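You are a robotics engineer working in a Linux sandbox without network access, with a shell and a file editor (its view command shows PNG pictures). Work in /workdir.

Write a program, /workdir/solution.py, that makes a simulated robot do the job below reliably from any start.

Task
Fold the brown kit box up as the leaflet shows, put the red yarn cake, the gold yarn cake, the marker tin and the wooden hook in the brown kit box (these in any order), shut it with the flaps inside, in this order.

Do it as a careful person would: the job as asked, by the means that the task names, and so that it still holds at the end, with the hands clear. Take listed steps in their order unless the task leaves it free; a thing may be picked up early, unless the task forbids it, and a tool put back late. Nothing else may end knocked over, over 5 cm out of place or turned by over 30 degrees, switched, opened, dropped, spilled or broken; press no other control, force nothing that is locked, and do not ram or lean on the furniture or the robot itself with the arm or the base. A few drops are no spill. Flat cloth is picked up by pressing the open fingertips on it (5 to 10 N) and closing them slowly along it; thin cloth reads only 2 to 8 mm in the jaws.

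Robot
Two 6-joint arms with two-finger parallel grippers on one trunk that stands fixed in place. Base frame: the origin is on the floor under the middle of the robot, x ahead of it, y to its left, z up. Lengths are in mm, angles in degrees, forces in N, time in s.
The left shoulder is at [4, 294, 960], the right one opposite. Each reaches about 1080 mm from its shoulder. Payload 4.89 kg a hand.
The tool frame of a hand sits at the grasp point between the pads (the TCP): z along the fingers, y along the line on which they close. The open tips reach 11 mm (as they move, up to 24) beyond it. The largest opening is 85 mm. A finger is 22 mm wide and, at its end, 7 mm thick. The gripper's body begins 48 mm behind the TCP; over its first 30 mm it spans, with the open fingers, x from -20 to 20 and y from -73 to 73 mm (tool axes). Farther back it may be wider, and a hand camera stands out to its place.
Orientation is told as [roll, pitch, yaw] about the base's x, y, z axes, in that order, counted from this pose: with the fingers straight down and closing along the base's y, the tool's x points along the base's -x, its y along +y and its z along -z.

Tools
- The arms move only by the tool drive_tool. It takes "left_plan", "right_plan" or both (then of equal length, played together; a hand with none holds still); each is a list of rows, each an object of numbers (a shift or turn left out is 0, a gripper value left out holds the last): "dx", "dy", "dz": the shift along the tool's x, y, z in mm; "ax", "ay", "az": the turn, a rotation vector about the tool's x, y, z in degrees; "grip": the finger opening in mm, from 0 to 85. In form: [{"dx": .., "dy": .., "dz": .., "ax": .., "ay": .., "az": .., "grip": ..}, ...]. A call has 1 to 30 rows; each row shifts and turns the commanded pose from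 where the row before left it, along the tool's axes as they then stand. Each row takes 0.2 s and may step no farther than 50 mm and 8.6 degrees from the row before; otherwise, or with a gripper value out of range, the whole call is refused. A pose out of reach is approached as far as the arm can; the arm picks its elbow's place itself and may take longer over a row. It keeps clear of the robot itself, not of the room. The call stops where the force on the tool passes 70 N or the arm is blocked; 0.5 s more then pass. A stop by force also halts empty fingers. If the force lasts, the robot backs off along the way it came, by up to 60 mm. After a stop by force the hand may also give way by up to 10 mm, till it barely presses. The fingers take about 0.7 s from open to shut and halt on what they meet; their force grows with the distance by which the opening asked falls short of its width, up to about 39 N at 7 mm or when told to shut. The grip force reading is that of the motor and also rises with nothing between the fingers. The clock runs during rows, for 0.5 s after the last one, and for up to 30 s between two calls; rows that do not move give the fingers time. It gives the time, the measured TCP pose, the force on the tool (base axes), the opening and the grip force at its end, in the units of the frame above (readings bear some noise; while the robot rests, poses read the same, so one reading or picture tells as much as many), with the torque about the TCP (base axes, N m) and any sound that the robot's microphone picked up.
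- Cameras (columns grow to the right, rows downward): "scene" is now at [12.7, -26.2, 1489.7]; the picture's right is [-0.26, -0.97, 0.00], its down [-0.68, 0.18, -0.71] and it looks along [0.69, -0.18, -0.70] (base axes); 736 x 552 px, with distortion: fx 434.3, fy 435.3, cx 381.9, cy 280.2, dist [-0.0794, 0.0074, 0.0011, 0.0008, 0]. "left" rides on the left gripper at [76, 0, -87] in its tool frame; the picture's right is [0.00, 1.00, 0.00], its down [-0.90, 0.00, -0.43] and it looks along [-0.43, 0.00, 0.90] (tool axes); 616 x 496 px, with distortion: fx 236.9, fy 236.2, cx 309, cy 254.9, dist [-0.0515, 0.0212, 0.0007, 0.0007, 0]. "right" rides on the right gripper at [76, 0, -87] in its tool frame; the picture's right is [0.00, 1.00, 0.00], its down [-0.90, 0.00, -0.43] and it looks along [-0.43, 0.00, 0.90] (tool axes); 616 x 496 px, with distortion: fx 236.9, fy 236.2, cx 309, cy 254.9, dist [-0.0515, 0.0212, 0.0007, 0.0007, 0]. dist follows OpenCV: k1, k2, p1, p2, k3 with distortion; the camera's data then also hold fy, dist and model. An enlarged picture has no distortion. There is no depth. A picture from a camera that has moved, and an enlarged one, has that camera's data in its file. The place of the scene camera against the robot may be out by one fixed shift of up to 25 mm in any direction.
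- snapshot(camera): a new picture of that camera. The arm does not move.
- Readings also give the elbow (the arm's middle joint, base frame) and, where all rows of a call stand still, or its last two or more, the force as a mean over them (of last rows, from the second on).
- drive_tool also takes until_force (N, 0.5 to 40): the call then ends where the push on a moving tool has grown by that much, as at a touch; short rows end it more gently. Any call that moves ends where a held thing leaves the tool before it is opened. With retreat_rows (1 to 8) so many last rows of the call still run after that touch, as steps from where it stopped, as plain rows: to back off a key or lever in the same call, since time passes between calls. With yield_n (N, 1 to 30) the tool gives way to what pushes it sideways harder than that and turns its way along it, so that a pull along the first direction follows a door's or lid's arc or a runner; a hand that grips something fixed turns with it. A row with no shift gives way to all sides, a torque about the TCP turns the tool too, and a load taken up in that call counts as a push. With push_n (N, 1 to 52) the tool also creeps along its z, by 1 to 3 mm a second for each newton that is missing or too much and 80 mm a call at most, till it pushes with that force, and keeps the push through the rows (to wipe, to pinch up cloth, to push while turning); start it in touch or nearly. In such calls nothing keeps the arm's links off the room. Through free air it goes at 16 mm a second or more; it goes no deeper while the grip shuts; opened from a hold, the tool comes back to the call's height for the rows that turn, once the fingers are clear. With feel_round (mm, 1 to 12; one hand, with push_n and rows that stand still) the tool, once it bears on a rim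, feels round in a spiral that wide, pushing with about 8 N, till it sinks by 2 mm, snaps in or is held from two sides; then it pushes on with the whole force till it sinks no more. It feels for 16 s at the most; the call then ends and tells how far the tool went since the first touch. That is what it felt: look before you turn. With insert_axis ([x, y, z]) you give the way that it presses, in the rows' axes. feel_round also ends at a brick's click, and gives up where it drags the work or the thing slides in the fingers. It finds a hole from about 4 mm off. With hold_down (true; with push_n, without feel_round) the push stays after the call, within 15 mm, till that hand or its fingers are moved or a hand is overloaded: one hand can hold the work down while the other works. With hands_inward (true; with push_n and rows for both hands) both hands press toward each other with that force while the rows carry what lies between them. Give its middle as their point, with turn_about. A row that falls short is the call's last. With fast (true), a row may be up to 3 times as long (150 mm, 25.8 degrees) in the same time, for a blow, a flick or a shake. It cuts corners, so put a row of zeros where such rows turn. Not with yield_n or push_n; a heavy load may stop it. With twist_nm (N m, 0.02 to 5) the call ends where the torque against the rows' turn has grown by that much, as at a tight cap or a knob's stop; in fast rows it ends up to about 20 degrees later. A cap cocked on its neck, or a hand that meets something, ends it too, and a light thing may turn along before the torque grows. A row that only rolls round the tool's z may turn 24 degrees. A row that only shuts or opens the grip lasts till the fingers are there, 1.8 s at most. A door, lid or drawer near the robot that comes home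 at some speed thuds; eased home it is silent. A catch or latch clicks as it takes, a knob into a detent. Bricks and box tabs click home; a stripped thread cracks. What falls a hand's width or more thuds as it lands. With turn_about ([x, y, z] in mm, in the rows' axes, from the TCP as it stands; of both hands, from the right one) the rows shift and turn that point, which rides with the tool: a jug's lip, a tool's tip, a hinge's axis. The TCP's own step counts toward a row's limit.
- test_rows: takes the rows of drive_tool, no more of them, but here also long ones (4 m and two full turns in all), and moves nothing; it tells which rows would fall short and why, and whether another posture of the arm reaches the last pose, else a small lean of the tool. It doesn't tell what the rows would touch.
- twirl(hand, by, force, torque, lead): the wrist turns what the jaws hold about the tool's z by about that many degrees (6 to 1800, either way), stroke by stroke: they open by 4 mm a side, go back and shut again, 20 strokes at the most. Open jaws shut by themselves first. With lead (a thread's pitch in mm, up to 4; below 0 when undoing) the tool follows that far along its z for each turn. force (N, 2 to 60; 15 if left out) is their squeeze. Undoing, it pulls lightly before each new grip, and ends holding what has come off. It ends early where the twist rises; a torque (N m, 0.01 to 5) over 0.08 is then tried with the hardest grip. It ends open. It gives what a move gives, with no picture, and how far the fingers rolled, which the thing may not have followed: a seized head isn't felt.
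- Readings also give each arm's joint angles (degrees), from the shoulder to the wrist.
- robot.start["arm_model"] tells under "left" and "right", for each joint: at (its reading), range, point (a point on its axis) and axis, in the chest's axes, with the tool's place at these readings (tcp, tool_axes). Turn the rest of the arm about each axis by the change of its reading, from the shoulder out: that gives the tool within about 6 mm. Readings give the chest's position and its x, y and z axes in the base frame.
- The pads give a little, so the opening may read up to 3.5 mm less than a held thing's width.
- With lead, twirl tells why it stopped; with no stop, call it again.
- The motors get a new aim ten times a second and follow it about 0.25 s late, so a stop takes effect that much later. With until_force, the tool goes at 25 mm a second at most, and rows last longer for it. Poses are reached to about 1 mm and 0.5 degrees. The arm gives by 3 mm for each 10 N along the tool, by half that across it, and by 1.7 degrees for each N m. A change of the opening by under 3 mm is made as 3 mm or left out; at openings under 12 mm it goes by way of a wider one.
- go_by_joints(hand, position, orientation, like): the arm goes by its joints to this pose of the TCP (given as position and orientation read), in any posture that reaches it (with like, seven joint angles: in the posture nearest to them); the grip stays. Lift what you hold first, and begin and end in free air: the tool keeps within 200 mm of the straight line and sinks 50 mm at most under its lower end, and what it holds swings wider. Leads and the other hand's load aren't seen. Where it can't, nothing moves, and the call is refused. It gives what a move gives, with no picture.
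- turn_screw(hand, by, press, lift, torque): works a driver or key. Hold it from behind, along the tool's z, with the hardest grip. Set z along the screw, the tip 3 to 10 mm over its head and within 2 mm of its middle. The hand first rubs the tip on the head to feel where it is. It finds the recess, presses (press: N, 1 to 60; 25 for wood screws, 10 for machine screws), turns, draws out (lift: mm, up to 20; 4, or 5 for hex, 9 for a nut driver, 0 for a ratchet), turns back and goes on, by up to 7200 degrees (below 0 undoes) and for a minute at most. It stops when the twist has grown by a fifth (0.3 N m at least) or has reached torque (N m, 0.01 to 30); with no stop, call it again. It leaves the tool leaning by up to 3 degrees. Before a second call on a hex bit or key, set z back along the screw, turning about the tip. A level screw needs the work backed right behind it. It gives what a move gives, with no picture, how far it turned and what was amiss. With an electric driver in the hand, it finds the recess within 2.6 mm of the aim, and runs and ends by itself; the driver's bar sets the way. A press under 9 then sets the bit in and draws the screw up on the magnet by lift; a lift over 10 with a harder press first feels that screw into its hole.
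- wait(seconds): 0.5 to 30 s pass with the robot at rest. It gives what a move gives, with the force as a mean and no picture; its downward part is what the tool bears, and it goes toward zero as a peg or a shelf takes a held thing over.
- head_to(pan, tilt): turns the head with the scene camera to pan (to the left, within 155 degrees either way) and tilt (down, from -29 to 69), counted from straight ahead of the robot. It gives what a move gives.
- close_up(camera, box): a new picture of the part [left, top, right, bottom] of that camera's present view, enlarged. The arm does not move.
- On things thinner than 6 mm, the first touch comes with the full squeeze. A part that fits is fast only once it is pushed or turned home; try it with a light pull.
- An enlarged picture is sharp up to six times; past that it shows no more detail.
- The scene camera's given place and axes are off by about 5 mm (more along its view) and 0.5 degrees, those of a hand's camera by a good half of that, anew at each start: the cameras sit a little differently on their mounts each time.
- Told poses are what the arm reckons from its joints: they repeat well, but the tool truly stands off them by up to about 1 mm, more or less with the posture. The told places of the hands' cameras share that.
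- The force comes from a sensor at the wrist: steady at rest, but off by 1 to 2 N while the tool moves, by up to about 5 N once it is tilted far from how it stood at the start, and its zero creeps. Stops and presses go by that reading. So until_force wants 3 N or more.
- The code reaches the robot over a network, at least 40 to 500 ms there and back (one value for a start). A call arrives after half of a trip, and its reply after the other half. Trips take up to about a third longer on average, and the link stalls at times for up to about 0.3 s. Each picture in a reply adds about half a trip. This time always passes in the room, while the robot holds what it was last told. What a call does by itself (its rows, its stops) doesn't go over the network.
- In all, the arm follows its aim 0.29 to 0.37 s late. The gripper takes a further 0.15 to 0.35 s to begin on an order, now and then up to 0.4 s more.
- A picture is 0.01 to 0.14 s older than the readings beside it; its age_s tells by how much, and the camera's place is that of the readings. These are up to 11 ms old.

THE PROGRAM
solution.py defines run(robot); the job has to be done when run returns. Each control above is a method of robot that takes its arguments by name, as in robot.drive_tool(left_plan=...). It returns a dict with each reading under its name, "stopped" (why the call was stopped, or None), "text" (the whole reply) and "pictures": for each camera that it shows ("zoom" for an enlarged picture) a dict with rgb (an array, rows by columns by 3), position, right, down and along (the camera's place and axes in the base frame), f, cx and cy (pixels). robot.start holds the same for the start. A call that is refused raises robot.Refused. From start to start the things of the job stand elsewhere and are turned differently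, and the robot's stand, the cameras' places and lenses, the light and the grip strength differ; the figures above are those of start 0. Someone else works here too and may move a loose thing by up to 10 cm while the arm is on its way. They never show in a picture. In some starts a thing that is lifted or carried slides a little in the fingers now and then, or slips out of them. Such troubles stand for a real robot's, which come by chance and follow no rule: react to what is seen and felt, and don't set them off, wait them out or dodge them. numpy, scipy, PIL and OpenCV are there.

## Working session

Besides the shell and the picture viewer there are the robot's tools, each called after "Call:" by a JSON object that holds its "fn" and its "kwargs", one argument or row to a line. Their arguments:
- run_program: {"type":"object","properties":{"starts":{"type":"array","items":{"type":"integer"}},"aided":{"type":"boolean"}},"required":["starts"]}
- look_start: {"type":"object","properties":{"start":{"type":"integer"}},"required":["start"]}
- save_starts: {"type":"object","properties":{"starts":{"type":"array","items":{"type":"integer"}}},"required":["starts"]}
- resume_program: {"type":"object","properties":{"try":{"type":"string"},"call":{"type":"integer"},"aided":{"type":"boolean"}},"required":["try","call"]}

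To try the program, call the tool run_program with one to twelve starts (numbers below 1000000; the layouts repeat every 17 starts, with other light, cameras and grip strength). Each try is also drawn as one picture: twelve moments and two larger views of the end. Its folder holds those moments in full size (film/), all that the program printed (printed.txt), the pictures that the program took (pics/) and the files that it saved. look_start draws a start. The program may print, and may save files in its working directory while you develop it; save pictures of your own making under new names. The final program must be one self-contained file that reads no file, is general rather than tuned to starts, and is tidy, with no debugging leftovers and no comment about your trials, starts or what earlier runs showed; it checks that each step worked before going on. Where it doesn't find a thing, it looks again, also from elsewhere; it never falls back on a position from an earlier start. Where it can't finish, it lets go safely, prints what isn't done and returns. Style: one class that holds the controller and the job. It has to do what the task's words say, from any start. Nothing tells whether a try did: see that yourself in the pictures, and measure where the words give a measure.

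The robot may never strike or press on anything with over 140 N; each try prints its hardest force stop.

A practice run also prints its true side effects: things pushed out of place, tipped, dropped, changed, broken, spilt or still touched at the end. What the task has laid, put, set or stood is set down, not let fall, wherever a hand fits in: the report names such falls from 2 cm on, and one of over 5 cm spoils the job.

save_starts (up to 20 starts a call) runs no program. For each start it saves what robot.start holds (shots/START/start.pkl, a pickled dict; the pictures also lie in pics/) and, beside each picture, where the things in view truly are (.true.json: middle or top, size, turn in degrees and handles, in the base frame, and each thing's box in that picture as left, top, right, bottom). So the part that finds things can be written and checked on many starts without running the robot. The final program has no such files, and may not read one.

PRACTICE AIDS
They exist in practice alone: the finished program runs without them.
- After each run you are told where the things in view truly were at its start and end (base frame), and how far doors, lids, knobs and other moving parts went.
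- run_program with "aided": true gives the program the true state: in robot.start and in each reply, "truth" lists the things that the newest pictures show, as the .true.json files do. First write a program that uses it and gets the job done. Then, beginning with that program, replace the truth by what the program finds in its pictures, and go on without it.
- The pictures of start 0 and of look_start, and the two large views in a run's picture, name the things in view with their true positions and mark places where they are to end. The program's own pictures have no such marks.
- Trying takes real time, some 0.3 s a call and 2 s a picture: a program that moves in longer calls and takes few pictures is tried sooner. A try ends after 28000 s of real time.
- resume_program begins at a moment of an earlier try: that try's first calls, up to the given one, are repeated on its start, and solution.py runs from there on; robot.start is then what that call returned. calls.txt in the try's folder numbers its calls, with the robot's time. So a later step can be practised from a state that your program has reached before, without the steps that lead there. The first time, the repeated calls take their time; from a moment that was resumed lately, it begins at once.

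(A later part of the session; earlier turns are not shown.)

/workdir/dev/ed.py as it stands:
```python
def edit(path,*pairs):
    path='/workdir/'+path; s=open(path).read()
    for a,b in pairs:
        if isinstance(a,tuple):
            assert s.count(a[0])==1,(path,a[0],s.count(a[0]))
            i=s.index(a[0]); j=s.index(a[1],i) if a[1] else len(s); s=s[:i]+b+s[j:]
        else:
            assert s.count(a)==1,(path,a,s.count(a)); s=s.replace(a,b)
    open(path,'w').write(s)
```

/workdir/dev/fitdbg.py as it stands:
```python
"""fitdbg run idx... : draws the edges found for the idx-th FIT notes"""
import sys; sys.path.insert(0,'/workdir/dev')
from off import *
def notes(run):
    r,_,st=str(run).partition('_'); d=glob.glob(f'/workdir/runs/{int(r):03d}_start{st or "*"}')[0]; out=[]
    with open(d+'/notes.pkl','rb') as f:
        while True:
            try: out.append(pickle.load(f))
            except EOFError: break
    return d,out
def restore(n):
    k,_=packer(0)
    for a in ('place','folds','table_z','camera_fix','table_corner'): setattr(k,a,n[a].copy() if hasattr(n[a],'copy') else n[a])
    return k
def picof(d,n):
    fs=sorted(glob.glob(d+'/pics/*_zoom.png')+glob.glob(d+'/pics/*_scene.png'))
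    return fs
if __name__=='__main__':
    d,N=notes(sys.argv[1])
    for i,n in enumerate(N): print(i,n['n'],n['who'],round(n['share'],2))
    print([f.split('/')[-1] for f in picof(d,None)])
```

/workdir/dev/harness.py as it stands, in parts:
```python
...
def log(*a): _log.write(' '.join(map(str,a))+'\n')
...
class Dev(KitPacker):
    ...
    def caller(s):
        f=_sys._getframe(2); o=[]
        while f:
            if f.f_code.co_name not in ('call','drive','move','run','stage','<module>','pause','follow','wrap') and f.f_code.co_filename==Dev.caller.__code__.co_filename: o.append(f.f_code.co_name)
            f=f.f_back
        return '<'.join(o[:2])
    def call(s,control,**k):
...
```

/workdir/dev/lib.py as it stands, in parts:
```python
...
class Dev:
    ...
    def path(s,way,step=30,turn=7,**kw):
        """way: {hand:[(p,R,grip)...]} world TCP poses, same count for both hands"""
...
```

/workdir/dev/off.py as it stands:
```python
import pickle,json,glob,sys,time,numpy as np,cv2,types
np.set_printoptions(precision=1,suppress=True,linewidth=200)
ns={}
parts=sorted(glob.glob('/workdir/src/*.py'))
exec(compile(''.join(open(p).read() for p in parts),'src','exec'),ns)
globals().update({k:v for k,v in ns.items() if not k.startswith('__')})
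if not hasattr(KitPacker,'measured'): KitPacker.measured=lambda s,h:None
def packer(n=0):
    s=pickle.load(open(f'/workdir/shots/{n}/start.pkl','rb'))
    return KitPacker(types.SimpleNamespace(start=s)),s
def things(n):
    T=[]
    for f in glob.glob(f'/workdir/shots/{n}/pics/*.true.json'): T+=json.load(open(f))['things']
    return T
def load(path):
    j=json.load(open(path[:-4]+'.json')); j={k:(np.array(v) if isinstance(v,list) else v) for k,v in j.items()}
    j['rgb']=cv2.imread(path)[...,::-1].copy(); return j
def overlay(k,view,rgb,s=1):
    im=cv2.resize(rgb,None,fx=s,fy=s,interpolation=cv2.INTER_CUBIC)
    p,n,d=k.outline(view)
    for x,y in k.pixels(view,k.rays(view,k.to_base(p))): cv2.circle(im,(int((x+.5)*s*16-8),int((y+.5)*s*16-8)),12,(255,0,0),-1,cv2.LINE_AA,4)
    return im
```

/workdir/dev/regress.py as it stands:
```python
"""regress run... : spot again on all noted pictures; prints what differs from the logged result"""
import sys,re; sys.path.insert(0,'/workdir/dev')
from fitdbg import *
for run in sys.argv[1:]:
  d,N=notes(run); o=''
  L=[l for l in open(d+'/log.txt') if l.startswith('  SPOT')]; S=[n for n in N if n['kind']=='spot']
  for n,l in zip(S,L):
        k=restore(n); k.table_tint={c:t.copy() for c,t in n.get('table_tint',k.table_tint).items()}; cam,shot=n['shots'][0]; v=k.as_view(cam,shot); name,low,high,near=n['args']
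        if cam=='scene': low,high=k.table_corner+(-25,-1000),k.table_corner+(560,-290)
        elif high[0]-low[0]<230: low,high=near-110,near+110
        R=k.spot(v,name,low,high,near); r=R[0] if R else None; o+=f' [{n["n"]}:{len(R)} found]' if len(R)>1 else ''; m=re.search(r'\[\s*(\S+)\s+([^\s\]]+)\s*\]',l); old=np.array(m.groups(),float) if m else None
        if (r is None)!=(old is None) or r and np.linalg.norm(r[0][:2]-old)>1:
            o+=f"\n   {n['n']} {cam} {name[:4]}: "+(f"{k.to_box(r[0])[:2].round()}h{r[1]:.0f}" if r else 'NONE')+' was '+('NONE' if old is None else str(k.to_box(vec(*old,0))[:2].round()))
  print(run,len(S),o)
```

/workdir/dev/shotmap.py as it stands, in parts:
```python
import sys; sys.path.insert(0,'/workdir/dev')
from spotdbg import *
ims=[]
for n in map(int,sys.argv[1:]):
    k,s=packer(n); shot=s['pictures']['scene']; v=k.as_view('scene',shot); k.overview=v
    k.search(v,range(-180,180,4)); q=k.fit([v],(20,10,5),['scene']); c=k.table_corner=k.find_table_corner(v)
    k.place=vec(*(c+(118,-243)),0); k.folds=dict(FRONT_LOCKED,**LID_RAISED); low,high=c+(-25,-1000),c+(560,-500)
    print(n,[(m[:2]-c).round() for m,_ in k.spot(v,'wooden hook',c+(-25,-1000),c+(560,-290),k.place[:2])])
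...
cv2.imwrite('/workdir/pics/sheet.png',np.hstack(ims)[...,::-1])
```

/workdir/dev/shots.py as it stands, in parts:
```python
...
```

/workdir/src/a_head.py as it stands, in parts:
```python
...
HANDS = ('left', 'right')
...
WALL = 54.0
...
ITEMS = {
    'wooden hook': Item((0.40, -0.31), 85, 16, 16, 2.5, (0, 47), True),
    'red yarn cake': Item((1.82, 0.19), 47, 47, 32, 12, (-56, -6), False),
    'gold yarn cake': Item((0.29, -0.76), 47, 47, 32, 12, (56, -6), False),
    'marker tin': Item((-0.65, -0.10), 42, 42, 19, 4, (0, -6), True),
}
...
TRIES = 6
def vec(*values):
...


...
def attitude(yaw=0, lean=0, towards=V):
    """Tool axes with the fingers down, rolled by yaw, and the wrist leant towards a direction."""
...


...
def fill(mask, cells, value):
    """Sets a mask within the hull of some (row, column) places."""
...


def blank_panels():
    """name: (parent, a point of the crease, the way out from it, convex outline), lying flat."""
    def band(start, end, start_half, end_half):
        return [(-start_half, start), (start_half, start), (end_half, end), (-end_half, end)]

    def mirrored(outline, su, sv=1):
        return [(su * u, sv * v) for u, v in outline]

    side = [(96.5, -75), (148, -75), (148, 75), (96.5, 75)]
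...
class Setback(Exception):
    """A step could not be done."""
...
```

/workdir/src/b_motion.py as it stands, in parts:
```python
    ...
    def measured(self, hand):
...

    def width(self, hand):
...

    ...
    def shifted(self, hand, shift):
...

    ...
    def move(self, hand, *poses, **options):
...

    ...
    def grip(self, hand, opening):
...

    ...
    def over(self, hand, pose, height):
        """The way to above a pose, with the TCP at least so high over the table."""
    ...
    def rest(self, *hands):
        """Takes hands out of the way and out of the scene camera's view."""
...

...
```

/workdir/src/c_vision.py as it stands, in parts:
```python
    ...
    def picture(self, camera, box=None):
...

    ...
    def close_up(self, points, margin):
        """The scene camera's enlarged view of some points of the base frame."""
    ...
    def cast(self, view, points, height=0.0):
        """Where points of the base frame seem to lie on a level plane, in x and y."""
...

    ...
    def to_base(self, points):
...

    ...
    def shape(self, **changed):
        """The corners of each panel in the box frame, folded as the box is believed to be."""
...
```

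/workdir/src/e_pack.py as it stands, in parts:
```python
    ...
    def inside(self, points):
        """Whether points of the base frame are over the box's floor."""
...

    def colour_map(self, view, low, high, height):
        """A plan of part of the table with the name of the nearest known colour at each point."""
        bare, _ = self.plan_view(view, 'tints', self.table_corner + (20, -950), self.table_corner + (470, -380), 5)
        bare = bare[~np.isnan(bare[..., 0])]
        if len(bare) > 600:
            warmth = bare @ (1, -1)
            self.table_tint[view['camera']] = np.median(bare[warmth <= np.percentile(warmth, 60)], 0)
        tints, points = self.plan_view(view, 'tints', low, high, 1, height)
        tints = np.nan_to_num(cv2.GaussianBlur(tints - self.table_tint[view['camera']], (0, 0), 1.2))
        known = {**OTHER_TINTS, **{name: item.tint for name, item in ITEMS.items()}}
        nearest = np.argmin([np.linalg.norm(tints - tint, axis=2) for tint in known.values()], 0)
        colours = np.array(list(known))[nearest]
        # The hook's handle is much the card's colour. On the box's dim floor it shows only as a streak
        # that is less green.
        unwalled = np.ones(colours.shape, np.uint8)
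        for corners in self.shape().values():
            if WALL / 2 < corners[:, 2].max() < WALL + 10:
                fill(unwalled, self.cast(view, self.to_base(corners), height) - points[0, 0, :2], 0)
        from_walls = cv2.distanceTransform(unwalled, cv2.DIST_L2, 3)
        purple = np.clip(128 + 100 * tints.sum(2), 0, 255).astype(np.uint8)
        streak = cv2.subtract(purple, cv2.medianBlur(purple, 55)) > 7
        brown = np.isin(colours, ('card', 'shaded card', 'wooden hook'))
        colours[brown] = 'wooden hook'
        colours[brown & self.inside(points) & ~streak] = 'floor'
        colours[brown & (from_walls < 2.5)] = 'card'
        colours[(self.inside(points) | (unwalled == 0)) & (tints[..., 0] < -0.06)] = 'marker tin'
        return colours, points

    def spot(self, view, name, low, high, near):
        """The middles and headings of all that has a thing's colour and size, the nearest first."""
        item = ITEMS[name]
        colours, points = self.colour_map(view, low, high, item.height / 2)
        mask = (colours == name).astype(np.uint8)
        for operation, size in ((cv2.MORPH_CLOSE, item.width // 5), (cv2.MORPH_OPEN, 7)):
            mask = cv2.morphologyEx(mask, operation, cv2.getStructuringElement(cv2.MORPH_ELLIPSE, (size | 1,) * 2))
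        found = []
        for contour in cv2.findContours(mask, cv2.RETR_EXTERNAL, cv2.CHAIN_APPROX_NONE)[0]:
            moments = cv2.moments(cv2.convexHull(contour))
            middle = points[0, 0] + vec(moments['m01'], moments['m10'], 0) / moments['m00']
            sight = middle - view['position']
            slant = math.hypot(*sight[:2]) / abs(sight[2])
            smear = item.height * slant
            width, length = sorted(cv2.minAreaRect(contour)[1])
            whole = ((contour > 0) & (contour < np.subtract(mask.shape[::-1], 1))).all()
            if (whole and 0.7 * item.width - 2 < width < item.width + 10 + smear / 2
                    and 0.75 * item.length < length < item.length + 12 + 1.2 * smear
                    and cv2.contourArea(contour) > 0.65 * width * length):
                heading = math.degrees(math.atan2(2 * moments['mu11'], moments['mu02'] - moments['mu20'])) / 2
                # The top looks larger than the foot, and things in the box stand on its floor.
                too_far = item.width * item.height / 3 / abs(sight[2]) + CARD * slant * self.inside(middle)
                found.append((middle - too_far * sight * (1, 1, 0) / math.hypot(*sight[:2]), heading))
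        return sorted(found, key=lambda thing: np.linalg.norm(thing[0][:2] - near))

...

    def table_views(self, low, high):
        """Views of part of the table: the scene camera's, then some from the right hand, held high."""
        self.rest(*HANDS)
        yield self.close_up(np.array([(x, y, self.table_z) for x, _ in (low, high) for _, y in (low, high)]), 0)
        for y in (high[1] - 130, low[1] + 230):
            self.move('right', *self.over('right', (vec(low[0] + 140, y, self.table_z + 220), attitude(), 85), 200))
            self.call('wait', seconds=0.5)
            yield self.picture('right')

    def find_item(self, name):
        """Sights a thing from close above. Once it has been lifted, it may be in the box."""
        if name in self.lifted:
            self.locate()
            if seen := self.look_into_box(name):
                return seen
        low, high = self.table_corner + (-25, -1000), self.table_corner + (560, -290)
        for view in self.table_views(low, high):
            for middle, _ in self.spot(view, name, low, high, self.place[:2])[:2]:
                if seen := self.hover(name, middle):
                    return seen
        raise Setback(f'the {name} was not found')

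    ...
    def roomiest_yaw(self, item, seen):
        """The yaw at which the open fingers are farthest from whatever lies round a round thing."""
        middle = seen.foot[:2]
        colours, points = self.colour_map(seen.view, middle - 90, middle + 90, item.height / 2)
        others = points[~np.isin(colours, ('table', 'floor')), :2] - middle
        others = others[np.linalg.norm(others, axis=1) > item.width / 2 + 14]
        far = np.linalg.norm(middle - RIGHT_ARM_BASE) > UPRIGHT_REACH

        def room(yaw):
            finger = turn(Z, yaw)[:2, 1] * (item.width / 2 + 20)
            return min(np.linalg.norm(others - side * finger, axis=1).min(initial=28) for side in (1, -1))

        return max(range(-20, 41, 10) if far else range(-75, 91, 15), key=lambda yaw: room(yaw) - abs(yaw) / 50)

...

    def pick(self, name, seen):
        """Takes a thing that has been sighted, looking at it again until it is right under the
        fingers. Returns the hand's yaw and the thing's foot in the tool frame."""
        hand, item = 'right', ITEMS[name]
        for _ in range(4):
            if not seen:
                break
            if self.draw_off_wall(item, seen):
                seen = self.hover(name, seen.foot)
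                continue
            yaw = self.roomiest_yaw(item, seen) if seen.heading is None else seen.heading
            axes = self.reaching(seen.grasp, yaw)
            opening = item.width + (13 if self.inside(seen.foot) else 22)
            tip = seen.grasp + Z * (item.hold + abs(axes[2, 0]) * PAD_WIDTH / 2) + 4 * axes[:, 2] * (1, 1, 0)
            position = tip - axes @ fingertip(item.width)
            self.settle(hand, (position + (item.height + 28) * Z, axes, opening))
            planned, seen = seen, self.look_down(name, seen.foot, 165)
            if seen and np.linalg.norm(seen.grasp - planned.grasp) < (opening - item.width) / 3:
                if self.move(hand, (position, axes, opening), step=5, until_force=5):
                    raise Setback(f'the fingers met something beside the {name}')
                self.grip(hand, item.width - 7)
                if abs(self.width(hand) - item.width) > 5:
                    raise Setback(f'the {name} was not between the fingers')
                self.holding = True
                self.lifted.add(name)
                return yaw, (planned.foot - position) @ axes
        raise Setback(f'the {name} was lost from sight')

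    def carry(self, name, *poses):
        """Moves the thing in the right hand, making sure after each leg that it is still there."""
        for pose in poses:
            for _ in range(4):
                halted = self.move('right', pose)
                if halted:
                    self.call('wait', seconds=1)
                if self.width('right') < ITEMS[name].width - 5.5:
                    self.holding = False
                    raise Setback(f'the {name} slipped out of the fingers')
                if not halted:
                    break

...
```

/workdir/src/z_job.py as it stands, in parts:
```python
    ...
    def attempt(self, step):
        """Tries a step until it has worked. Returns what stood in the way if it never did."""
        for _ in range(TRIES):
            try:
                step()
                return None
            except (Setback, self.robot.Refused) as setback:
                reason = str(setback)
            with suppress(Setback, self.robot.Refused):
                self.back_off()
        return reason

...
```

View /workdir/pics/sheet.png

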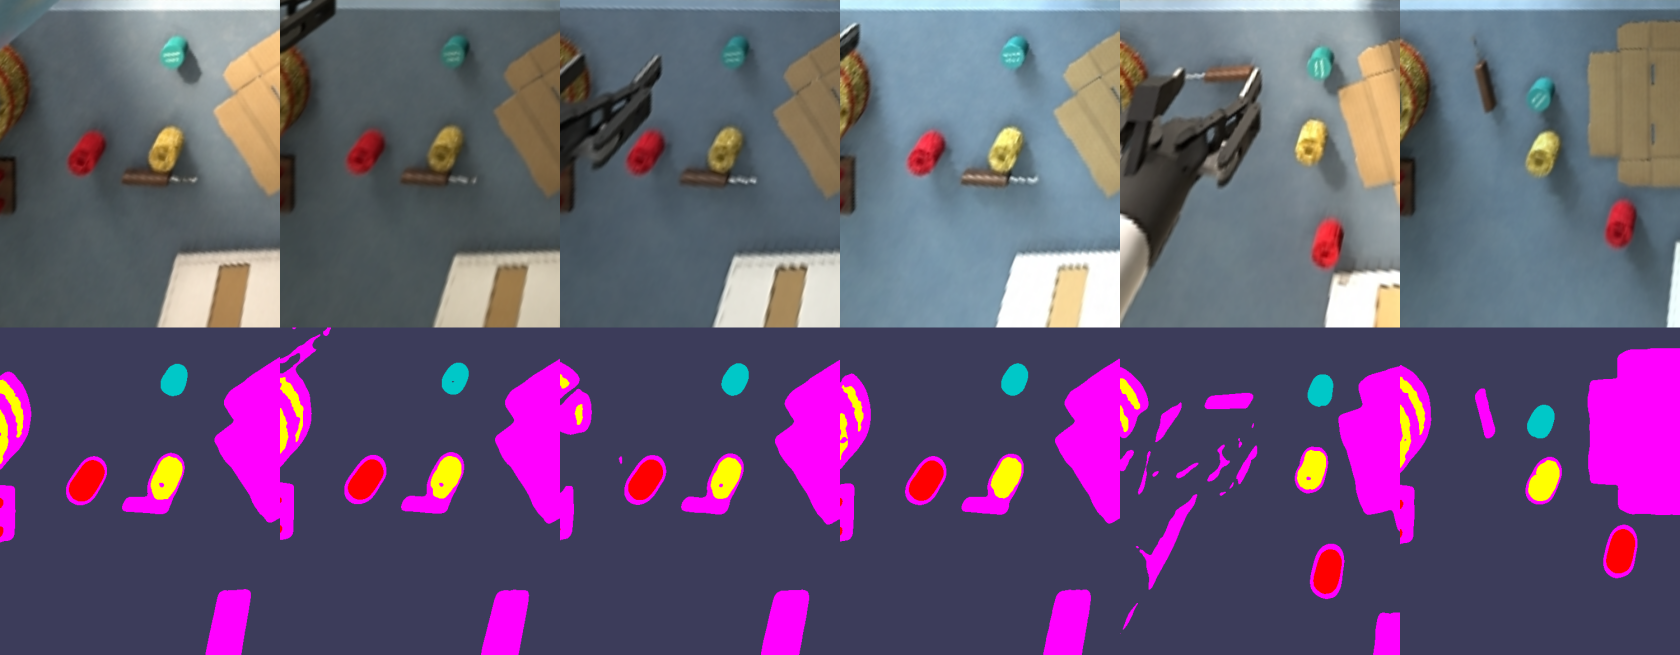

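```bash
cd /workdir; python3 - <<'EOF'
import sys; sys.path.insert(0,'dev')
from ed import edit
edit('src/a_head.py',("def blank_panels():","""def disc(size):
    return cv2.getStructuringElement(cv2.MORPH_ELLIPSE, (size | 1,) * 2)


def blank_panels():"""))
edit('src/e_pack.py',
(("        # The hook's handle is much the card's colour.","        return colours, points"),
"""        walls = np.zeros(colours.shape, np.uint8)
        for corners in self.shape().values():
            if WALL / 2 < corners[:, 2].max() < WALL + 10:
                fill(walls, self.cast(view, self.to_base(corners), height) - points[0, 0, :2], 1)
        # The hook's handle is as brown as the card and as the blurred rim of a yarn cake. On the box's
        # dim floor it shows only as a streak that is less green.
        yarn = cv2.erode(np.isin(colours, ('red yarn cake', 'gold yarn cake')).astype(np.uint8), disc(15))
        purple = np.clip(128 + 100 * tints.sum(2), 0, 255).astype(np.uint8)
        streak = cv2.subtract(purple, cv2.medianBlur(purple, 55)) > 7
        brown = np.isin(colours, ('card', 'shaded card', 'wooden hook'))
        colours[brown] = 'wooden hook'
        colours[brown & (cv2.dilate(yarn, disc(25)) > 0)] = 'card'
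        colours[brown & self.inside(points) & ~streak] = 'floor'
        colours[brown & (cv2.dilate(walls, disc(5)) > 0)] = 'card'
        colours[(self.inside(points) | (walls > 0)) & (tints[..., 0] < -0.06)] = 'marker tin'
"""),
("cv2.getStructuringElement(cv2.MORPH_ELLIPSE, (size | 1,) * 2))","disc(size))"),
(("    def table_views(self, low, high):","    def find_item"),
'''    def table_views(self):
        """Views of the table beside the box, each with the part of it to search: the scene camera's,
        then some from the right hand, held high. The fingers hide the back of the table from that."""
        low, high = self.table_corner + (-25, -1000), self.table_corner + (560, -290)
        self.rest(*HANDS)
        yield self.close_up(np.array([(x, y, self.table_z) for x, _ in (low, high) for _, y in (low, high)]), 0), low, high
        for y in (high[1] - 130, low[1] + 230):
            self.move('right', *self.over('right', (vec(low[0] + 140, y, self.table_z + 220), attitude(), 85), 200))
            self.call('wait', seconds=0.5)
            yield self.picture('right'), low, high - (210, 0)

'''),
("""        low, high = self.table_corner + (-25, -1000), self.table_corner + (560, -290)
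        for view in self.table_views(low, high):
""","""        for view, low, high in self.table_views():
"""))
EOF
python3 dev/shots.py; ls runs | awk -F_ '$1>=45' | tr '\n' ' '
```

```text
2 wood[119, 26] red [3] gold[1] mark[0]
34 wood[24] red [2] gold[] mark[3]
48 wood[233, 26] red [1] gold[1] mark[1]
51 wood[24] red [4] gold[4] mark[]
64 wood[] red [2] gold[1] mark[1]
045_start1 046_start0 046_start2 046_start3 046_start4 047_start0 048_start0 049_start5 049_start6 049_start7 049_start8 050_start5 051_start6 052_start6 053_start6 054_start6 055_start6 056_start10 056_start11 056_start12 056_start13 056_start15 056_start9 060_start11 060_start12 060_start13 060_start14 060_start16 060_start17 
```

```bash
cd /workdir; python3 dev/shotmap.py 13 30 47 64; time python3 dev/regress.py 49_5 49_6 49_7 49_8 50_5 51_6 52_6 53_6 54_6 55_6 56_9 56_10 56_15 60_11 60_12 60_13 60_14 60_16 60_17 | cut -c1-200
```

```text
13 [array([ 292., -739.])]
30 [array([ 290., -740.])]
47 [array([ 291., -740.])]
64 []
49_5 19 
   319 scene wood: [-24. -92.]h2 was [-12. -88.]
   322 right wood: [-20. -93.]h2 was NONE
   327 scene wood: [-24. -92.]h2 was NONE
   328 scene wood: [-23. -92.]h2 was NONE
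   334 right wood: [-20. -93.]h3 was NONE
   352 scene wood: [-24. -92.]h2 was [-11. -88.]
   355 right wood: [-22. -93.]h2 was NONE
   360 scene wood: [-24. -92.]h2 was [-12. -88.]
   363 right wood: [-22. -93.]h2 was NONE
   368 scene wood: [-24. -92.]h2 was [-12. -88.]
   371 right wood: [-22. -93.]h2 was NONE
49_6 16 
   304 right wood: [28. 43.]h-0 was [30. 44.]
   309 right mark: [ 109. -362.]h14 was [ 110. -361.]
   313 right mark: [ 110. -362.]h3 was [ 112. -362.]
   328 right mark: [  3. -25.]h-17 was [  5. -25.]
   333 right red : [ -56. -367.]h13 was [ -53. -366.]
   337 right red : [ -55. -367.]h-2 was [ -52. -367.]
   352 right red : [-54. -13.]h-15 was [-51. -13.]
   357 right gold: [ 236. -432.]h2 was [ 238. -431.]
   361 right gold: [ 237. -432.]h-2 was [ 240. -432.]
   376 right gold: [ 51. -13.]h-6 was [ 56. -13.]
49_7 22 
   338 right wood: [-25.  43.]h0 was [-24.  44.]
   343 right mark: [ -45. -431.]h16 was [ -44. -431.]
   347 right mark: [ -45. -431.]h4 was [ -43. -431.]
   361 right mark: [   3. -212.]h30 was [   5. -212.]
   365 right mark: [   3. -213.]h2 was [   5. -213.]
   380 right mark: [  1. -27.]h-19 was [  4. -28.]
   385 right red : [  56. -603.]h0 was [  58. -603.]
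   389 right red : [  57. -603.]h3 was [  60. -603.]
   404 right red : [-59. -14.]h-3 was [-56. -15.]
   409 right gold: [  87. -447.]h14 was [  89. -447.]
   413 right gold: [  87. -447.]h7 was [  90. -447.]
   435 right gold: [  49. -171.]h33 was [  51. -170.]
   439 right gold: [  49. -171.]h6 was [  52. -171.]
   454 right gold: [ 50. -13.]h0 was [ 55. -14.]
49_8 17 
   305 right wood: [-24.  42.]h-0 was [-23.  43.]
   310 right mark: [ 167. -477.]h10 was [ 168. -477.]
   314 right mark: [ 124. -420.]h58 was [ 125. -418.]
   318 right mark: [ 124. -420.]h5 was [ 126. -420.]
   333 right mark: [  0. -25.]h-14 was [  3. -25.]
   338 right red : [ -29. -540.]h-6 was [ -27. -540.]
   342 right red : [ -30. -540.]h1 was [ -27. -540.]
   357 right red : [-53. -15.]h-15 was [-51. -15.]
   362 right gold: [ -21. -401.]h11 was [ -19. -401.]
   366 right gold: [ -21. -401.]h3 was [ -18. -401.]
   381 right gold: [ 51. -13.]h1 was [ 55. -13.]
50_5 5 
   329 right wood: [-26.  40.]h0 was [-25.  42.]
51_6 18 
   305 scene wood: NONE was [424. -85.]
   314 scene wood: NONE was [424. -85.]
   322 scene wood: NONE was [424. -85.]
   331 scene wood: NONE was [424. -85.]
   340 scene wood: NONE was [424. -85.]
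52_6 30 
   306 right wood: [ 33. -54.]h-0 was [ 34. -55.]
   315 right wood: [30. -0.]h-0 was [31.  2.]
   319 right wood: [33. -3.]h-0 was [35. -3.]
   329 right wood: [24. 43.]h0 was [26. 44.]
   334 right mark: [ 110. -362.]h14 was [ 111. -361.]
   338 right mark: [ 110. -362.]h0 was [ 112. -362.]
   354 right mark: [ 64. -45.]h-17 was NONE
   367 right mark: [ 64. -45.]h-18 was NONE
   380 right mark: [ 64. -45.]h-18 was NONE
   393 right mark: [ 65. -45.]h-19 was NONE
   406 right mark: [ 65. -45.]h-19 was NONE
53_6 23 
   335 right mark: [ 110. -362.]h14 was [ 111. -361.]
   339 right mark: [ 110. -362.]h1 was [ 112. -362.]
   355 right mark: [  4. -47.]h-36 was [  6. -48.]
   364 right mark: [  3. -11.]h48 was [ 5. -9.]
   368 right mark: [  3. -10.]h51 was [ 5. -7.]
   378 right mark: [  3. -30.]h-23 was [  6. -31.]
   383 right red : [ -56. -367.]h13 was [ -54. -366.]
   387 right red : [ -56. -367.]h-2 was [ -53. -367.]
   403 right red : [-53. -40.]h-70 was [-52. -42.]
   412 right red : [-51. -26.]h34 was [-49. -23.]
   421 right red : [-50. -22.]h26 was [-48. -20.]
   425 right red : [-50. -23.]h-5 was [-45. -23.]
   431 right red : [-51. -23.]h-17 was [-48. -25.]
   440 right red : [-49. -16.]h32 was [-47. -13.]
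   444 right red : [-49. -17.]h-4 was [-44. -17.]
   450 right red : [-50. -17.]h-6 was [-47. -18.]
   454 right red : [-49. -15.]h37 was [-46. -12.]
   460 right red : [-50. -17.]h-12 was [-47. -18.]
   464 right red : [-49. -15.]h38 was [-46. -12.]
   470 right red : [-50. -17.]h-10 was [-47. -18.]
   474 right red : [-49. -15.]h39 was [-46. -12.]
54_6 29 
55_6 20 
56_9 19 
56_10 16 
56_15 16 
60_11 16 
60_12 16 
60_13 16 
60_14 16 
60_16 22 
   295 scene wood: [  17. -599.]h-28 was NONE
   301 right wood: [  19. -596.]h-28 was NONE
   304 scene wood: [  16. -599.]h-28 was NONE [310:2 found]
   316 right wood: [  20. -596.]h-27 was [  11. -592.]
   320 right wood: [  20. -597.]h-27 was [  11. -593.]
60_17 16 
real	1m2.930s
user	0m58.615s
sys	0m4.072s
```

View /workdir/pics/sheet.png

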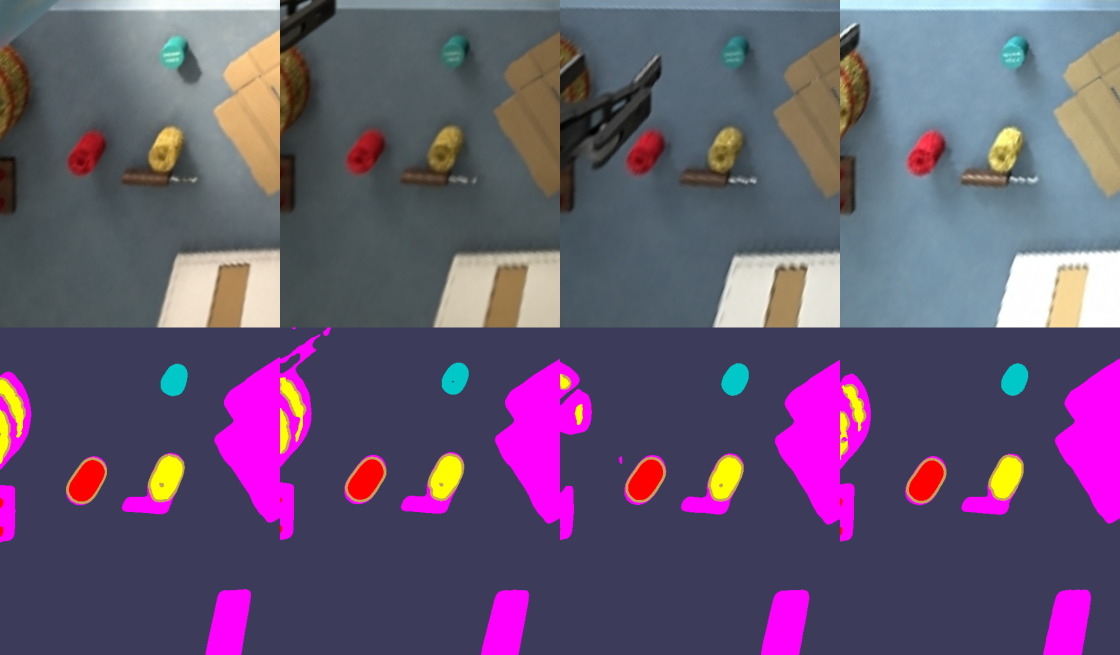

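```bash
cd /workdir; sed -i 's/disc(25)/disc(29)/' src/e_pack.py; python3 dev/shots.py; python3 dev/regress.py 54_6 55_6 60_13 60_16| cut -c1-200; cat > dev/x4.py <<'EOF'
_c=Dev.call
def call(s,control,**k):
    r=_c(s,control,**k)
    if 'slide_blank' in s.caller() or _sys._getframe(2).f_code.co_name=='slide_blank': log('   ',r['t'],r['left_joint angles'],r['left_elbow'],r['left_position'],r['left_orientation'],r['right_joint angles'],r['right_position'],len(k.get('left_plan',[])), r['text'][:400] if r['stopped'] else '')
    return r
Dev.call=call
EOF
./mk 60_13 square_up --last square_up --extra x4.py
```

```text
2 wood[119, 26] red [3] gold[1] mark[0]
34 wood[24] red [2] gold[] mark[3]
48 wood[233, 26] red [1] gold[1] mark[1]
51 wood[24] red [4] gold[4] mark[]
54_6 29 
55_6 20 
60_13 16 
   323 scene wood: [ 175. -499.]h88 was [ 174. -498.]
60_16 22 
   295 scene wood: [  17. -599.]h-28 was NONE
   301 right wood: [  19. -596.]h-28 was NONE
   304 scene wood: [  16. -599.]h-28 was NONE [310:2 found]
   316 right wood: [  20. -596.]h-27 was [  11. -592.]
   320 right wood: [  20. -597.]h-27 was [  11. -593.]
060_start13 call 6
```

Call:
{"fn": "resume_program", "kwargs": {
  "try": "060_start13",
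  "call": 6,
  "aided": true
}}

```text
start 13: the program ran to its end; ended at 101 s after 43 calls; force stops 0; side effects: none; picture: runs/061_start13/film.png
truly, at the start (base frame, mm): brown kit box middle [708.0, -168.0, 741.0], turned 33.0 degrees; yarn cake middle [792.0, -590.0, 756.0], turned -5.0 degrees; brown kit box inside top [707.0, -167.0, 743.0], turned 33.0 degrees; yarn cake middle [784.0, -448.0, 756.0], turned -37.0 degrees; marker tin middle [618.0, -437.0, 749.0], turned -84.0 degrees; wooden hook middle [845.0, -463.0, 748.0], turned 87.0 degrees; brown kit box lid middle [600.0, -1.0, 741.0], turned to -0.0 degrees (shut 90.0, open 0.0); brown kit box left lid wing middle [504.0, -58.0, 741.0], turned to 0.0 degrees (shut 90.0, open 0.0); brown kit box lid flap middle [550.0, 77.0, 741.0], turned to 0.0 degrees (shut 90.0, open 0.0); brown kit box back wall middle [652.0, -82.0, 741.0], turned to -0.0 degrees (shut 90.0, open 0.0); brown kit box left back ear middle [550.0, -149.0, 741.0], turned to 0.0 degrees (shut 90.0, open 0.0); brown kit box right lid wing middle [692.0, 62.0, 741.0], turned to 0.0 degrees (shut 90.0, open 0.0); brown kit box right back ear middle [755.0, -17.0, 741.0], turned to 0.0 degrees (shut 90.0, open 0.0); brown kit box left side middle [605.0, -234.0, 741.0], turned to 0.0 degrees (shut 90.0, open 0.0); brown kit box right side middle [810.0, -102.0, 741.0], turned to -0.0 degrees (shut 90.0, open 0.0); brown kit box front wall middle [763.0, -254.0, 741.0], turned to -0.0 degrees (shut 90.0, open 0.0)
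truly, at the end (base frame, mm): brown kit box middle [674.0, 5.0, 742.0], turned 0.0 degrees; yarn cake middle [792.0, -590.0, 756.0], turned -5.0 degrees; brown kit box inside top [674.0, 7.0, 743.0], turned 0.0 degrees; yarn cake middle [784.0, -448.0, 756.0], turned -37.0 degrees; marker tin middle [618.0, -437.0, 749.0], turned -84.0 degrees; wooden hook middle [845.0, -463.0, 748.0], turned 87.0 degrees; brown kit box left lid wing middle [564.0, 208.0, 742.0], turned to 0.4 degrees (shut 90.0, open 0.0); brown kit box lid flap middle [677.0, 297.0, 742.0], turned to 0.8 degrees (shut 90.0, open 0.0)
truly, parts that move: brown kit box lid turns from 90 (shut) to 0 (open) degrees: -0 at the start, -0 to -0 on the way, 0 at the end; brown kit box left lid wing turns from 90 (shut) to 0 (open) degrees: 0 at the start, 0 to 0.4 on the way, 0.4 at the end; brown kit box lid flap turns from 90 (shut) to 0 (open) degrees: 0 at the start, 0 to 0.9 on the way, 0.8 at the end; brown kit box back wall turns from 90 (shut) to 0 (open) degrees: -0 at the start, -0.1 to -0 on the way, -0 at the end; brown kit box left back ear turns from 90 (shut) to 0 (open) degrees: 0 at the start, 0 to 0 on the way, 0 at the end; brown kit box right lid wing turns from 90 (shut) to 0 (open) degrees: 0 at the start, 0 to 1.3 on the way, 1.3 at the end; brown kit box right back ear turns from 90 (shut) to 0 (open) degrees: 0 at the start, 0 to 0 on the way, 0 at the end; brown kit box left side turns from 90 (shut) to 0 (open) degrees: 0 at the start, 0 to 0.1 on the way, 0.1 at the end
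The box is folded, packed and shut.
```

```bash
cd /workdir; ./pr | grep -A1 -E "slide_blank|FIT" | cut -c1-330 | head -50
```

```text
 FIT 0.96 place[727.3 -159.5 33.1] moved[-0. -0. -0.] err[19.3 8.5 0.1]
9 approach<touch_down L[1.9 190.7 87.4] F[-0.1 0.4 0.3]
--
12 touch_down<slide_blank L[0.3 190.5 2.9] F[-0.3 0.3 0.8] STOP touch
 17.3 [25.7, 43.8, 0.0, 87.4, 131.2, 89.9, 58.7] [322.0, 285.9, 1267.2] [623.4, 0.3, 766.9] [-0.1, 0.0, 33.1] [-53.4, -29.6, 0.0, 132.6, 103.2, 90.1, -53.5] [329.8, -559.9, 999.8] 10 t: 17.3
--
16 touch_down<slide_blank R[0.4 -149.4 3.7] F[0.5 0.4 0.5] STOP touch
 26.6 [25.7, 43.8, 0.0, 87.4, 131.2, 89.9, 58.7] [322.0, 285.9, 1267.2] [623.4, 0.3, 766.9] [-0.1, 0.0, 33.1] [0.1, 50.3, 0.0, 74.2, 124.4, 89.9, -33.3] [809.3, -284.4, 767.7] 0 t: 26.6
--
17 slide_blank<square_up L[-0.2 190. 1.9] F[-9.2 -0.4 22.3] R[0.8 -149.3 3.1] F[2.9 2.3 5.6]
 33.2 [6.7, 40.0, 0.0, 94.9, 134.7, 89.8, 5.7] [331.1, 380.9, 1285.1] [688.7, 210.6, 766.2] [-0.2, 0.3, -1.0] [13.9, 42.4, 0.0, 90.2, 132.8, 90.3, 15.1] [683.5, -128.7, 767.4] 30 
18 slide_blank<square_up L[0.4 190.4 42.1] F[-0. 0.1 -0.6] R[0.5 -149.5 49.5] F[0.3 0.6 -0.1]
 34.5 [6.7, 36.2, 0.0, 94.2, 130.4, 89.9, 5.5] [309.0, 384.0, 1303.1] [689.2, 211.0, 806.4] [-0.1, 0.1, -1.1] [13.9, 38.2, 0.0, 89.1, 127.5, 90.3, 15.1] [683.2, -128.8, 813.8] 3 
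--
 FIT 0.84 place[702.9 -6.7 9.1] moved[12.4 -22.2 9.1] err[18.9 8.3 0.1]
22 picture<locate snapshot
--
 FIT 0.85 place[702.8 -6.6 9.1] moved[-2.2 -1.6 1.1] err[18.8 8.4 0.1]
24 approach<touch_down L[-1.1 190.3 88.5] F[0.1 0.5 0.1]
--
27 touch_down<slide_blank L[0.3 190.1 2.4] F[0.3 0.1 0.4] STOP touch
 50.2 [9.4, 39.3, 0.0, 96.3, 135.7, 89.6, 18.5] [325.1, 369.0, 1289.3] [673.0, 181.3, 766.7] [-0.4, 0.0, 9.2] [-53.3, -29.9, 0.0, 132.7, 103.0, 90.2, -53.2] [328.6, -558.5, 1000.1] 10 t: 50.2
--
31 touch_down<slide_blank R[0.4 -150.2 3.4] F[1.1 0.9 0.5] STOP touch
 61.0 [9.4, 39.3, 0.0, 96.3, 135.7, 89.6, 18.5] [325.1, 369.0, 1289.3] [673.0, 181.4, 766.7] [-0.4, 0.0, 9.2] [10.9, 45.3, 0.0, 84.3, 129.7, 90.0, 1.6] [726.9, -154.9, 767.7] 0 t: 61.0
--
32 slide_blank<square_up L[-0.2 190.9 2.3] F[-2.4 1.5 5.6] R[5.2 -150.6 2.8] F[8.5 -1.2 17.6]
 64.5 [6.7, 40.0, 0.0, 95.0, 134.6, 90.1, 5.7] [329.9, 380.8, 1285.9] [688.7, 211.4, 766.5] [0.1, 0.3, -1.0] [13.7, 42.5, 0.0, 90.1, 133.3, 90.2, 14.7] [687.7, -130.1, 767.0] 14 
33 slide_blank<square_up L[0.9 190.3 50.1] F[-0.1 0.4 -0.1] R[-0.2 -150.4 42.9] F[-0.3 0.8 -1.1]
 65.7 [6.7, 35.6, 0.0, 93.8, 129.2, 90.0, 5.7] [305.1, 384.2, 1305.1] [689.7, 210.8, 814.3] [0.0, 0.2, -1.0] [13.7, 38.7, 0.0, 89.4, 127.9, 90.0, 14.6] [682.7, -129.8, 807.1] 3 
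--
 FIT 0.79 place[684.4 20.7 0.7] moved[-6.1 5.1 0.7] err[19.4 8.7 0.7]
37 approach<touch_down L[0.7 189.7 90.4] F[-0.2 0.1 -0.2]
--
40 touch_down<slide_blank L[-0.4 189.9 2.5] F[-0.4 0. 0.4] STOP touch
 80.8 [6.9, 39.2, 0.0, 96.5, 135.8, 90.2, 7.4] [326.1, 381.1, 1289.1] [681.7, 210.4, 766.7] [0.2, -0.1, 0.5] [-53.0, -29.3, 0.0, 131.9, 102.5, 90.4, -53.2] [330.7, -559.4, 1002.7] 10 t: 80.8
--
44 touch_down<slide_blank R[0.6 -150.2 3.5] F[-0.2 0.7 0.2] STOP touch
 90.0 [6.9, 39.2, 0.0, 96.5, 135.8, 90.2, 7.4] [326.1, 381.1, 1289.1] [681.7, 210.4, 766.7] [0.2, -0.1, 0.5] [13.7, 42.5, 0.0, 89.8, 132.4, 90.1, 13.0] [686.6, -129.5, 767.7] 0 t: 90.0
--
45 slide_blank<square_up L[-1.3 190.3 2.1] F[-8.9 4.9 22.3] R[-0.3 -150.5 3.2] F[-1.6 -0.5 4.3]
 92.4 [7.4, 40.7, 0.0, 93.7, 134.3, 90.2, 7.2] [334.1, 377.0, 1282.0] [693.3, 203.2, 766.3] [0.2, 0.1, -0.2] [12.9, 42.9, 0.0, 89.2, 132.0, 89.9, 13.2] [692.3, -137.5, 767.4] 9 
46 slide_blank<square_up L[-0.4 189.8 42.4] F[0.5 0.6 -0.6] R[0.4 -150.3 50.7] F[0.6 1.2 -0.5]
 93.7 [7.4, 36.9, 0.0, 92.8, 129.8, 90.0, 7.3] [311.9, 379.8, 1300.0] [694.1, 202.8, 806.6] [0.0, 0.0, -0.1] [12.8, 38.7, 0.0, 88.1, 126.8, 89.8, 13.1] [693.0, -137.4, 814.9] 3 
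--
 FIT 0.82 place[693.4 13.8 -0.2] moved[3. -1.7 -0.2] err[19.4 8.8 -0.2]
== end call 49 t=101 
```

```bash
cd /workdir; grep -n "holding\|lifted" src/*.py dev/harness.py dev/x3.py; cat dev/x3.py; ./pr 54_6 | sed -n '/== red/,$p' | cut -c1-170 | head -60
```

```text
src/a_head.py:138:        self.holding = False
src/a_head.py:139:        self.lifted = set()
src/c_vision.py:181:        self.rest(*(hand for hand in HANDS if hand not in self.pinning and not (hand == 'right' and self.holding)))
src/e_pack.py:110:        """Sights a thing from close above. Once it has been lifted, it may be in the box."""
src/e_pack.py:111:        if name in self.lifted:
src/e_pack.py:182:                self.holding = True
src/e_pack.py:183:                self.lifted.add(name)
src/e_pack.py:195:                    self.holding = False
src/e_pack.py:227:        self.holding = False
src/z_job.py:23:        if self.holding:
dev/x3.py:6:        s.move('right',(p[0]+s.frame@vec(du,dv,0),p[1],p[2])); s.grip('right',ITEMS[name].width+15); s.call('wait',seconds=1); s.holding=False
_carry=KitPacker.carry
DROP={'marker tin':[(0,-33)],'red yarn cake':[(-14,-40)],'gold yarn cake':[(14,-30)]}
def carry(s,name,*poses):
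    if DROP.get(name) and len(poses)==3 and s.to_box(poses[-1][0])[1]>-60:
        _carry(s,name,*poses[:2]); p=poses[-1]; du,dv=np.subtract(DROP[name].pop(0),(ITEMS[name].slot[0]/4,-15))
        s.move('right',(p[0]+s.frame@vec(du,dv,0),p[1],p[2])); s.grip('right',ITEMS[name].width+15); s.call('wait',seconds=1); s.holding=False
        raise Setback('test drop')
    _carry(s,name,*poses)
Dev.carry=carry
== red call 306 t=679 LS=90 LF=90 LB=92 RS=90 RF=90 RB=92 IW=85 WT=94 FW=89 FL=61 LW=99 RW=99 LID=6 BW=42
307 rest<table_views R[-334.4 -621.9 238.] F[0.8 0.8 0.4]
308 picture<close_up close_up
 SPOT scene red yarn cake [613.4 -309.4] box[-54.8 -368.8] h-25 err[1.4 -1.4]
309 hover<find_item R[-55.5 -368.1 143.4] F[0.2 0.4 0.9] g85
310 look_down<hover wait L[-1.6 0.1 -0.5] R[0.3 0.4 0.8]
311 picture<look_down snapshot
 SPOT right red yarn cake [613. -307.] box[-55.2 -366.4] h10 err[1. 1.]
312 settle<pick R[-56.8 -366.6 74.6] F[0.1 0.5 0.9] g69
313 settle<pick R[-54.5 -367. 76.6] F[0.8 0.5 0.4] g69
314 look_down<pick wait L[-1.5 -0. -0.6] R[0.2 0.7 0.5]
315 picture<look_down snapshot
 SPOT right red yarn cake [613.8 -307.2] box[-54.4 -366.6] h-1 err[1.8 0.8]
316 pick<pack R[-55.6 -366.1 16.1] F[0.4 1. 0.7] g69
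317 grip<pick R[-55.6 -366. 11.3] F[0.4 0.7 1.] g47
318 carry<carry R[-55.2 -365.9 56.] F[0.4 0.8 0.2] g47 cake[-56. -365. 61.]y-72
319 carry<carry R[-13.9 -229.7 55.5] F[0.2 0.3 0.7] g47 cake[-15. -228. 61.]y-72
320 carry<carry R[-13.7 -189.1 55.7] F[0.3 0.7 0.6] g47 cake[-15. -188. 61.]y-72
321 picture<close_up close_up
 FIT 0.92 place[671.9 58.9 -0.5] moved[0. 0. 0.] err[-1.1 -1.1 0.5]
322 carry<carry R[-13.8 -150.2 55.7] F[0.7 0.8 0.2] g47 cake[-14. -149. 60.]y-72
323 carry<carry R[-13.3 -124.8 85.2] F[0.4 0.2 0.] g47 cake[-15. -124. 90.]y-72
324 carry<put R[-14.1 -103.1 85.2] F[0.5 0.3 0.3] g47 cake[-16. -102. 90.]y-72
325 grip<carry R[-13.8 -102.6 88.2] F[0.6 0. 0.8] g62 cake[-16. -132. 24.]y-1
326 carry<put wait L[-1.2 0.1 -0.2] R[0.6 0. 0.8]
SETBACK test drop
327 back_off<attempt R[-13.8 -102.9 118.1] F[0.5 0.9 1.] g62
328 rest<back_off R[-334.6 -622.7 236.] F[0.6 0.8 0.8]
329 picture<close_up close_up
 FIT 0.91 place[672. 59. -0.5] moved[0.1 0.1 0.] err[-1. -1. 0.5]
330 look_into_box<find_item R[0.4 -11.2 121.5] F[0.2 0.5 0.8] g85
331 look_down<look_into_box wait L[-1.2 -0.3 0.] R[-0.1 0.2 0.7]
332 picture<look_down snapshot
 SPOT right red yarn cake 
333 rest<table_views R[-335.2 -622.1 237.8] F[0.5 0.7 0.8]
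334 picture<close_up close_up
 SPOT scene red yarn cake [662.1 -74.] box[-8.6 -133.1] h-2 err[7.1 -1.]
335 hover<find_item R[-11.6 -131.8 145.3] F[-0.1 0.6 0.8] g85
336 look_down<hover wait L[-0.6 0.2 -1.] R[0.3 0.6 1.1]
337 picture<look_down snapshot
 SPOT right red yarn cake [657. -69.8] box[-13.8 -128.9] h7 err[2. 3.2]
338 settle<pick R[-17. -128.6 76.4] F[0.3 0.8 0.8] g69
339 settle<pick R[-13.8 -128.3 76.6] F[-0.2 1.1 0.9] g69
340 look_down<pick wait L[-0.6 0.3 -0.9] R[-0. 1. 0.8]
341 picture<look_down snapshot
 SPOT right red yarn cake [655.9 -79.4] box[-14.8 -138.5] h-78 err[0.9 -6.4]
342 settle<pick R[-14.9 -138.5 77.1] F[0.1 0.8 0.9] g69
343 settle<pick R[-15.1 -138.3 77.1] F[0.2 0.5 1.] g69
344 look_down<pick wait L[-0.7 0.4 -0.9] R[-0. 0.8 1.1]
345 picture<look_down snapshot
 SPOT right red yarn cake [656.8 -78.] box[-13.9 -137.1] h-35 err[1.8 -5.]
346 pick<pack R[-15. -138.4 16.6] F[0.2 0.8 1.3] g69
347 grip<pick R[-15.1 -138.5 13.9] F[-0.2 0.4 2.7] g56
SETBACK the red yarn cake was not between the fingers
348 grip<back_off R[-15.1 -138.5 16.9] F[-0. 1. 1.3] g72 cake[-14. -133. 24.]y-1
349 back_off<attempt R[-15.1 -138.4 47.1] F[0.2 0.9 0.9] g72
350 rest<back_off R[-337.9 -621.4 233.5] F[0.5 1.6 1.2]
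351 picture<close_up close_up
 FIT 0.92 place[671.9 58.9 -0.5] moved[-0.1 -0.1 -0.] err[-1.1 -1.1 0.5]
352 look_into_box<find_item R[-1.1 -10. 125.] F[0.3 1. 1.4] g85
```

```bash
cd /workdir; python3 - <<'EOF'
import sys; sys.path.insert(0,'dev')
from ed import edit
edit('src/a_head.py',("        self.holding = False\n","        self.held_width = 0\n"),("        self.lifted = set()\n","        self.lifted = set()\n        self.retries = 0\n"))
edit('src/c_vision.py',("hand == 'right' and self.holding","hand == 'right' and self.held_width"))
edit('src/z_job.py',("if self.holding:","if self.held_width:"),("for _ in range(TRIES):","for self.retries in range(TRIES):"))
edit('src/e_pack.py',
(("                self.grip(hand, item.width - 7)","                return yaw,"),"""                self.clasp(name)
"""),
("    def pick(self, name, seen):",'''    def clasp(self, name):
        """Shuts the right hand on a thing: across it, or on its faces if it has fallen on its side."""
        for size in ITEMS[name].width, ITEMS[name].height:
            self.grip('right', size - 7)
            if abs(self.width('right') - size) < 5:
                self.held_width = size
                self.lifted.add(name)
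                return
        raise Setback(f'the {name} was not between the fingers')

    def pick(self, name, seen):'''),
("""                if self.width('right') < ITEMS[name].width - 5.5:
                    self.holding = False""","""                if self.width('right') < self.held_width - 5.5:
                    self.held_width = 0"""),
("""        self.holding = False
        self.move('right', self.shifted('right', 10 * Z)""","""        self.held_width = 0
        self.move('right', self.shifted('right', 10 * Z)"""),
('''"""The yaw at which the open fingers are farthest from whatever lies round a round thing."""''',
 '''"""The yaw at which the open fingers are farthest from whatever lies round a round thing.
        Where there is a choice, each try takes another."""'''),
("""        return max(range(-20, 41, 10) if far else range(-75, 91, 15), key=lambda yaw: room(yaw) - abs(yaw) / 50)""",
"""        yaws, favoured = range(-20, 41, 10) if far else range(-75, 91, 15), (0, 45, -45)[self.retries % 3]
        return max(yaws, key=lambda yaw: room(yaw) - abs(yaw - favoured) / 50)"""))
edit('dev/x3.py',("s.holding=False","s.held_width=0"))
EOF
grep -n "holding" src/*; cat > dev/x5.py <<'EOF'
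_i=Dev.attempt
def attempt(s,step):
    s.lifted.add('red yarn cake'); s.aim={h:s.measured(h) for h in HANDS}; s.opening={h:s.width(h) for h in HANDS}; return _i(s,step)
Dev.attempt=attempt
EOF
./mk 54_6 red --extra x5.py
```

```text
054_start6 call 306
```

Call:
{"fn": "resume_program", "kwargs": {
  "try": "054_start6",
  "call": 327,
  "aided": true
}}

```text
start 6: the program ran to its end; ended at 981 s after 140 calls; force stops 0; side effects: none; picture: runs/062_start6/film.png
truly, at the start (base frame, mm): brown kit box middle [768.0, -53.0, 741.0], turned -4.0 degrees; yarn cake middle [612.0, -308.0, 756.0], turned -72.0 degrees; brown kit box inside top [768.0, -51.0, 743.0], turned -4.0 degrees; yarn cake middle [903.0, -375.0, 756.0], turned 109.0 degrees; marker tin middle [777.0, -304.0, 749.0], turned -22.0 degrees; wooden hook middle [745.0, -465.0, 748.0], turned 100.0 degrees; brown kit box left back ear middle [653.0, 56.0, 741.0], turned to 0.0 degrees (shut 90.0, open 0.0); brown kit box left side middle [646.0, -45.0, 741.0], turned to 0.0 degrees (shut 90.0, open 0.0); brown kit box left lid wing middle [669.0, 156.0, 741.0], turned to 0.0 degrees (shut 90.0, open 0.0); brown kit box back wall middle [774.0, 49.0, 741.0], turned to -0.0 degrees (shut 90.0, open 0.0); brown kit box left front ear middle [639.0, -147.0, 741.0], turned to -0.0 degrees (shut 90.0, open 0.0); brown kit box lid middle [780.0, 146.0, 741.0], turned to 0.0 degrees (shut 90.0, open 0.0); brown kit box inner wall middle [758.0, -212.0, 741.0], turned to -0.0 degrees (shut 90.0, open 0.0); brown kit box lid flap middle [786.0, 238.0, 741.0], turned to 0.0 degrees (shut 90.0, open 0.0); brown kit box front wall middle [761.0, -155.0, 741.0], turned to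 -0.0 degrees (shut 90.0, open 0.0); crown band middle [686.0, -745.0, 774.0], turned -90.0 degrees
truly, at the end (base frame, mm): brown kit box middle [672.0, 56.0, 741.0], turned -1.0 degrees; brown kit box inside top [672.0, 57.0, 743.0], turned -1.0 degrees
truly, parts that move: brown kit box left back ear turns from 90 (shut) to 0 (open) degrees: 0 at the start, 0 to 91.9 on the way, 90.2 at the end; brown kit box left side turns from 90 (shut) to 0 (open) degrees: 0 at the start, 0 to 89.7 on the way, 89.7 at the end; brown kit box left lid wing turns from 90 (shut) to 0 (open) degrees: 0 at the start, 0 to 99.1 on the way, 99 at the end; brown kit box back wall turns from 90 (shut) to 0 (open) degrees: -0 at the start, -0 to 90.5 on the way, 87.7 at the end; brown kit box left front ear turns from 90 (shut) to 0 (open) degrees: -0 at the start, -0 to 90.3 on the way, 89.6 at the end; brown kit box lid turns from 90 (shut) to 0 (open) degrees: 0 at the start, 0 to 93.2 on the way, 93.2 at the end; brown kit box inner wall turns from 90 (shut) to 0 (open) degrees: -0 at the start, -0 to 85.5 on the way, 85.5 at the end; brown kit box lid flap turns from 90 (shut) to 0 (open) degrees: 0 at the start, 0 to 107 on the way, 86.6 at the end
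red setback: the red yarn cake was not between the fingers
The box is folded, packed and shut.
```

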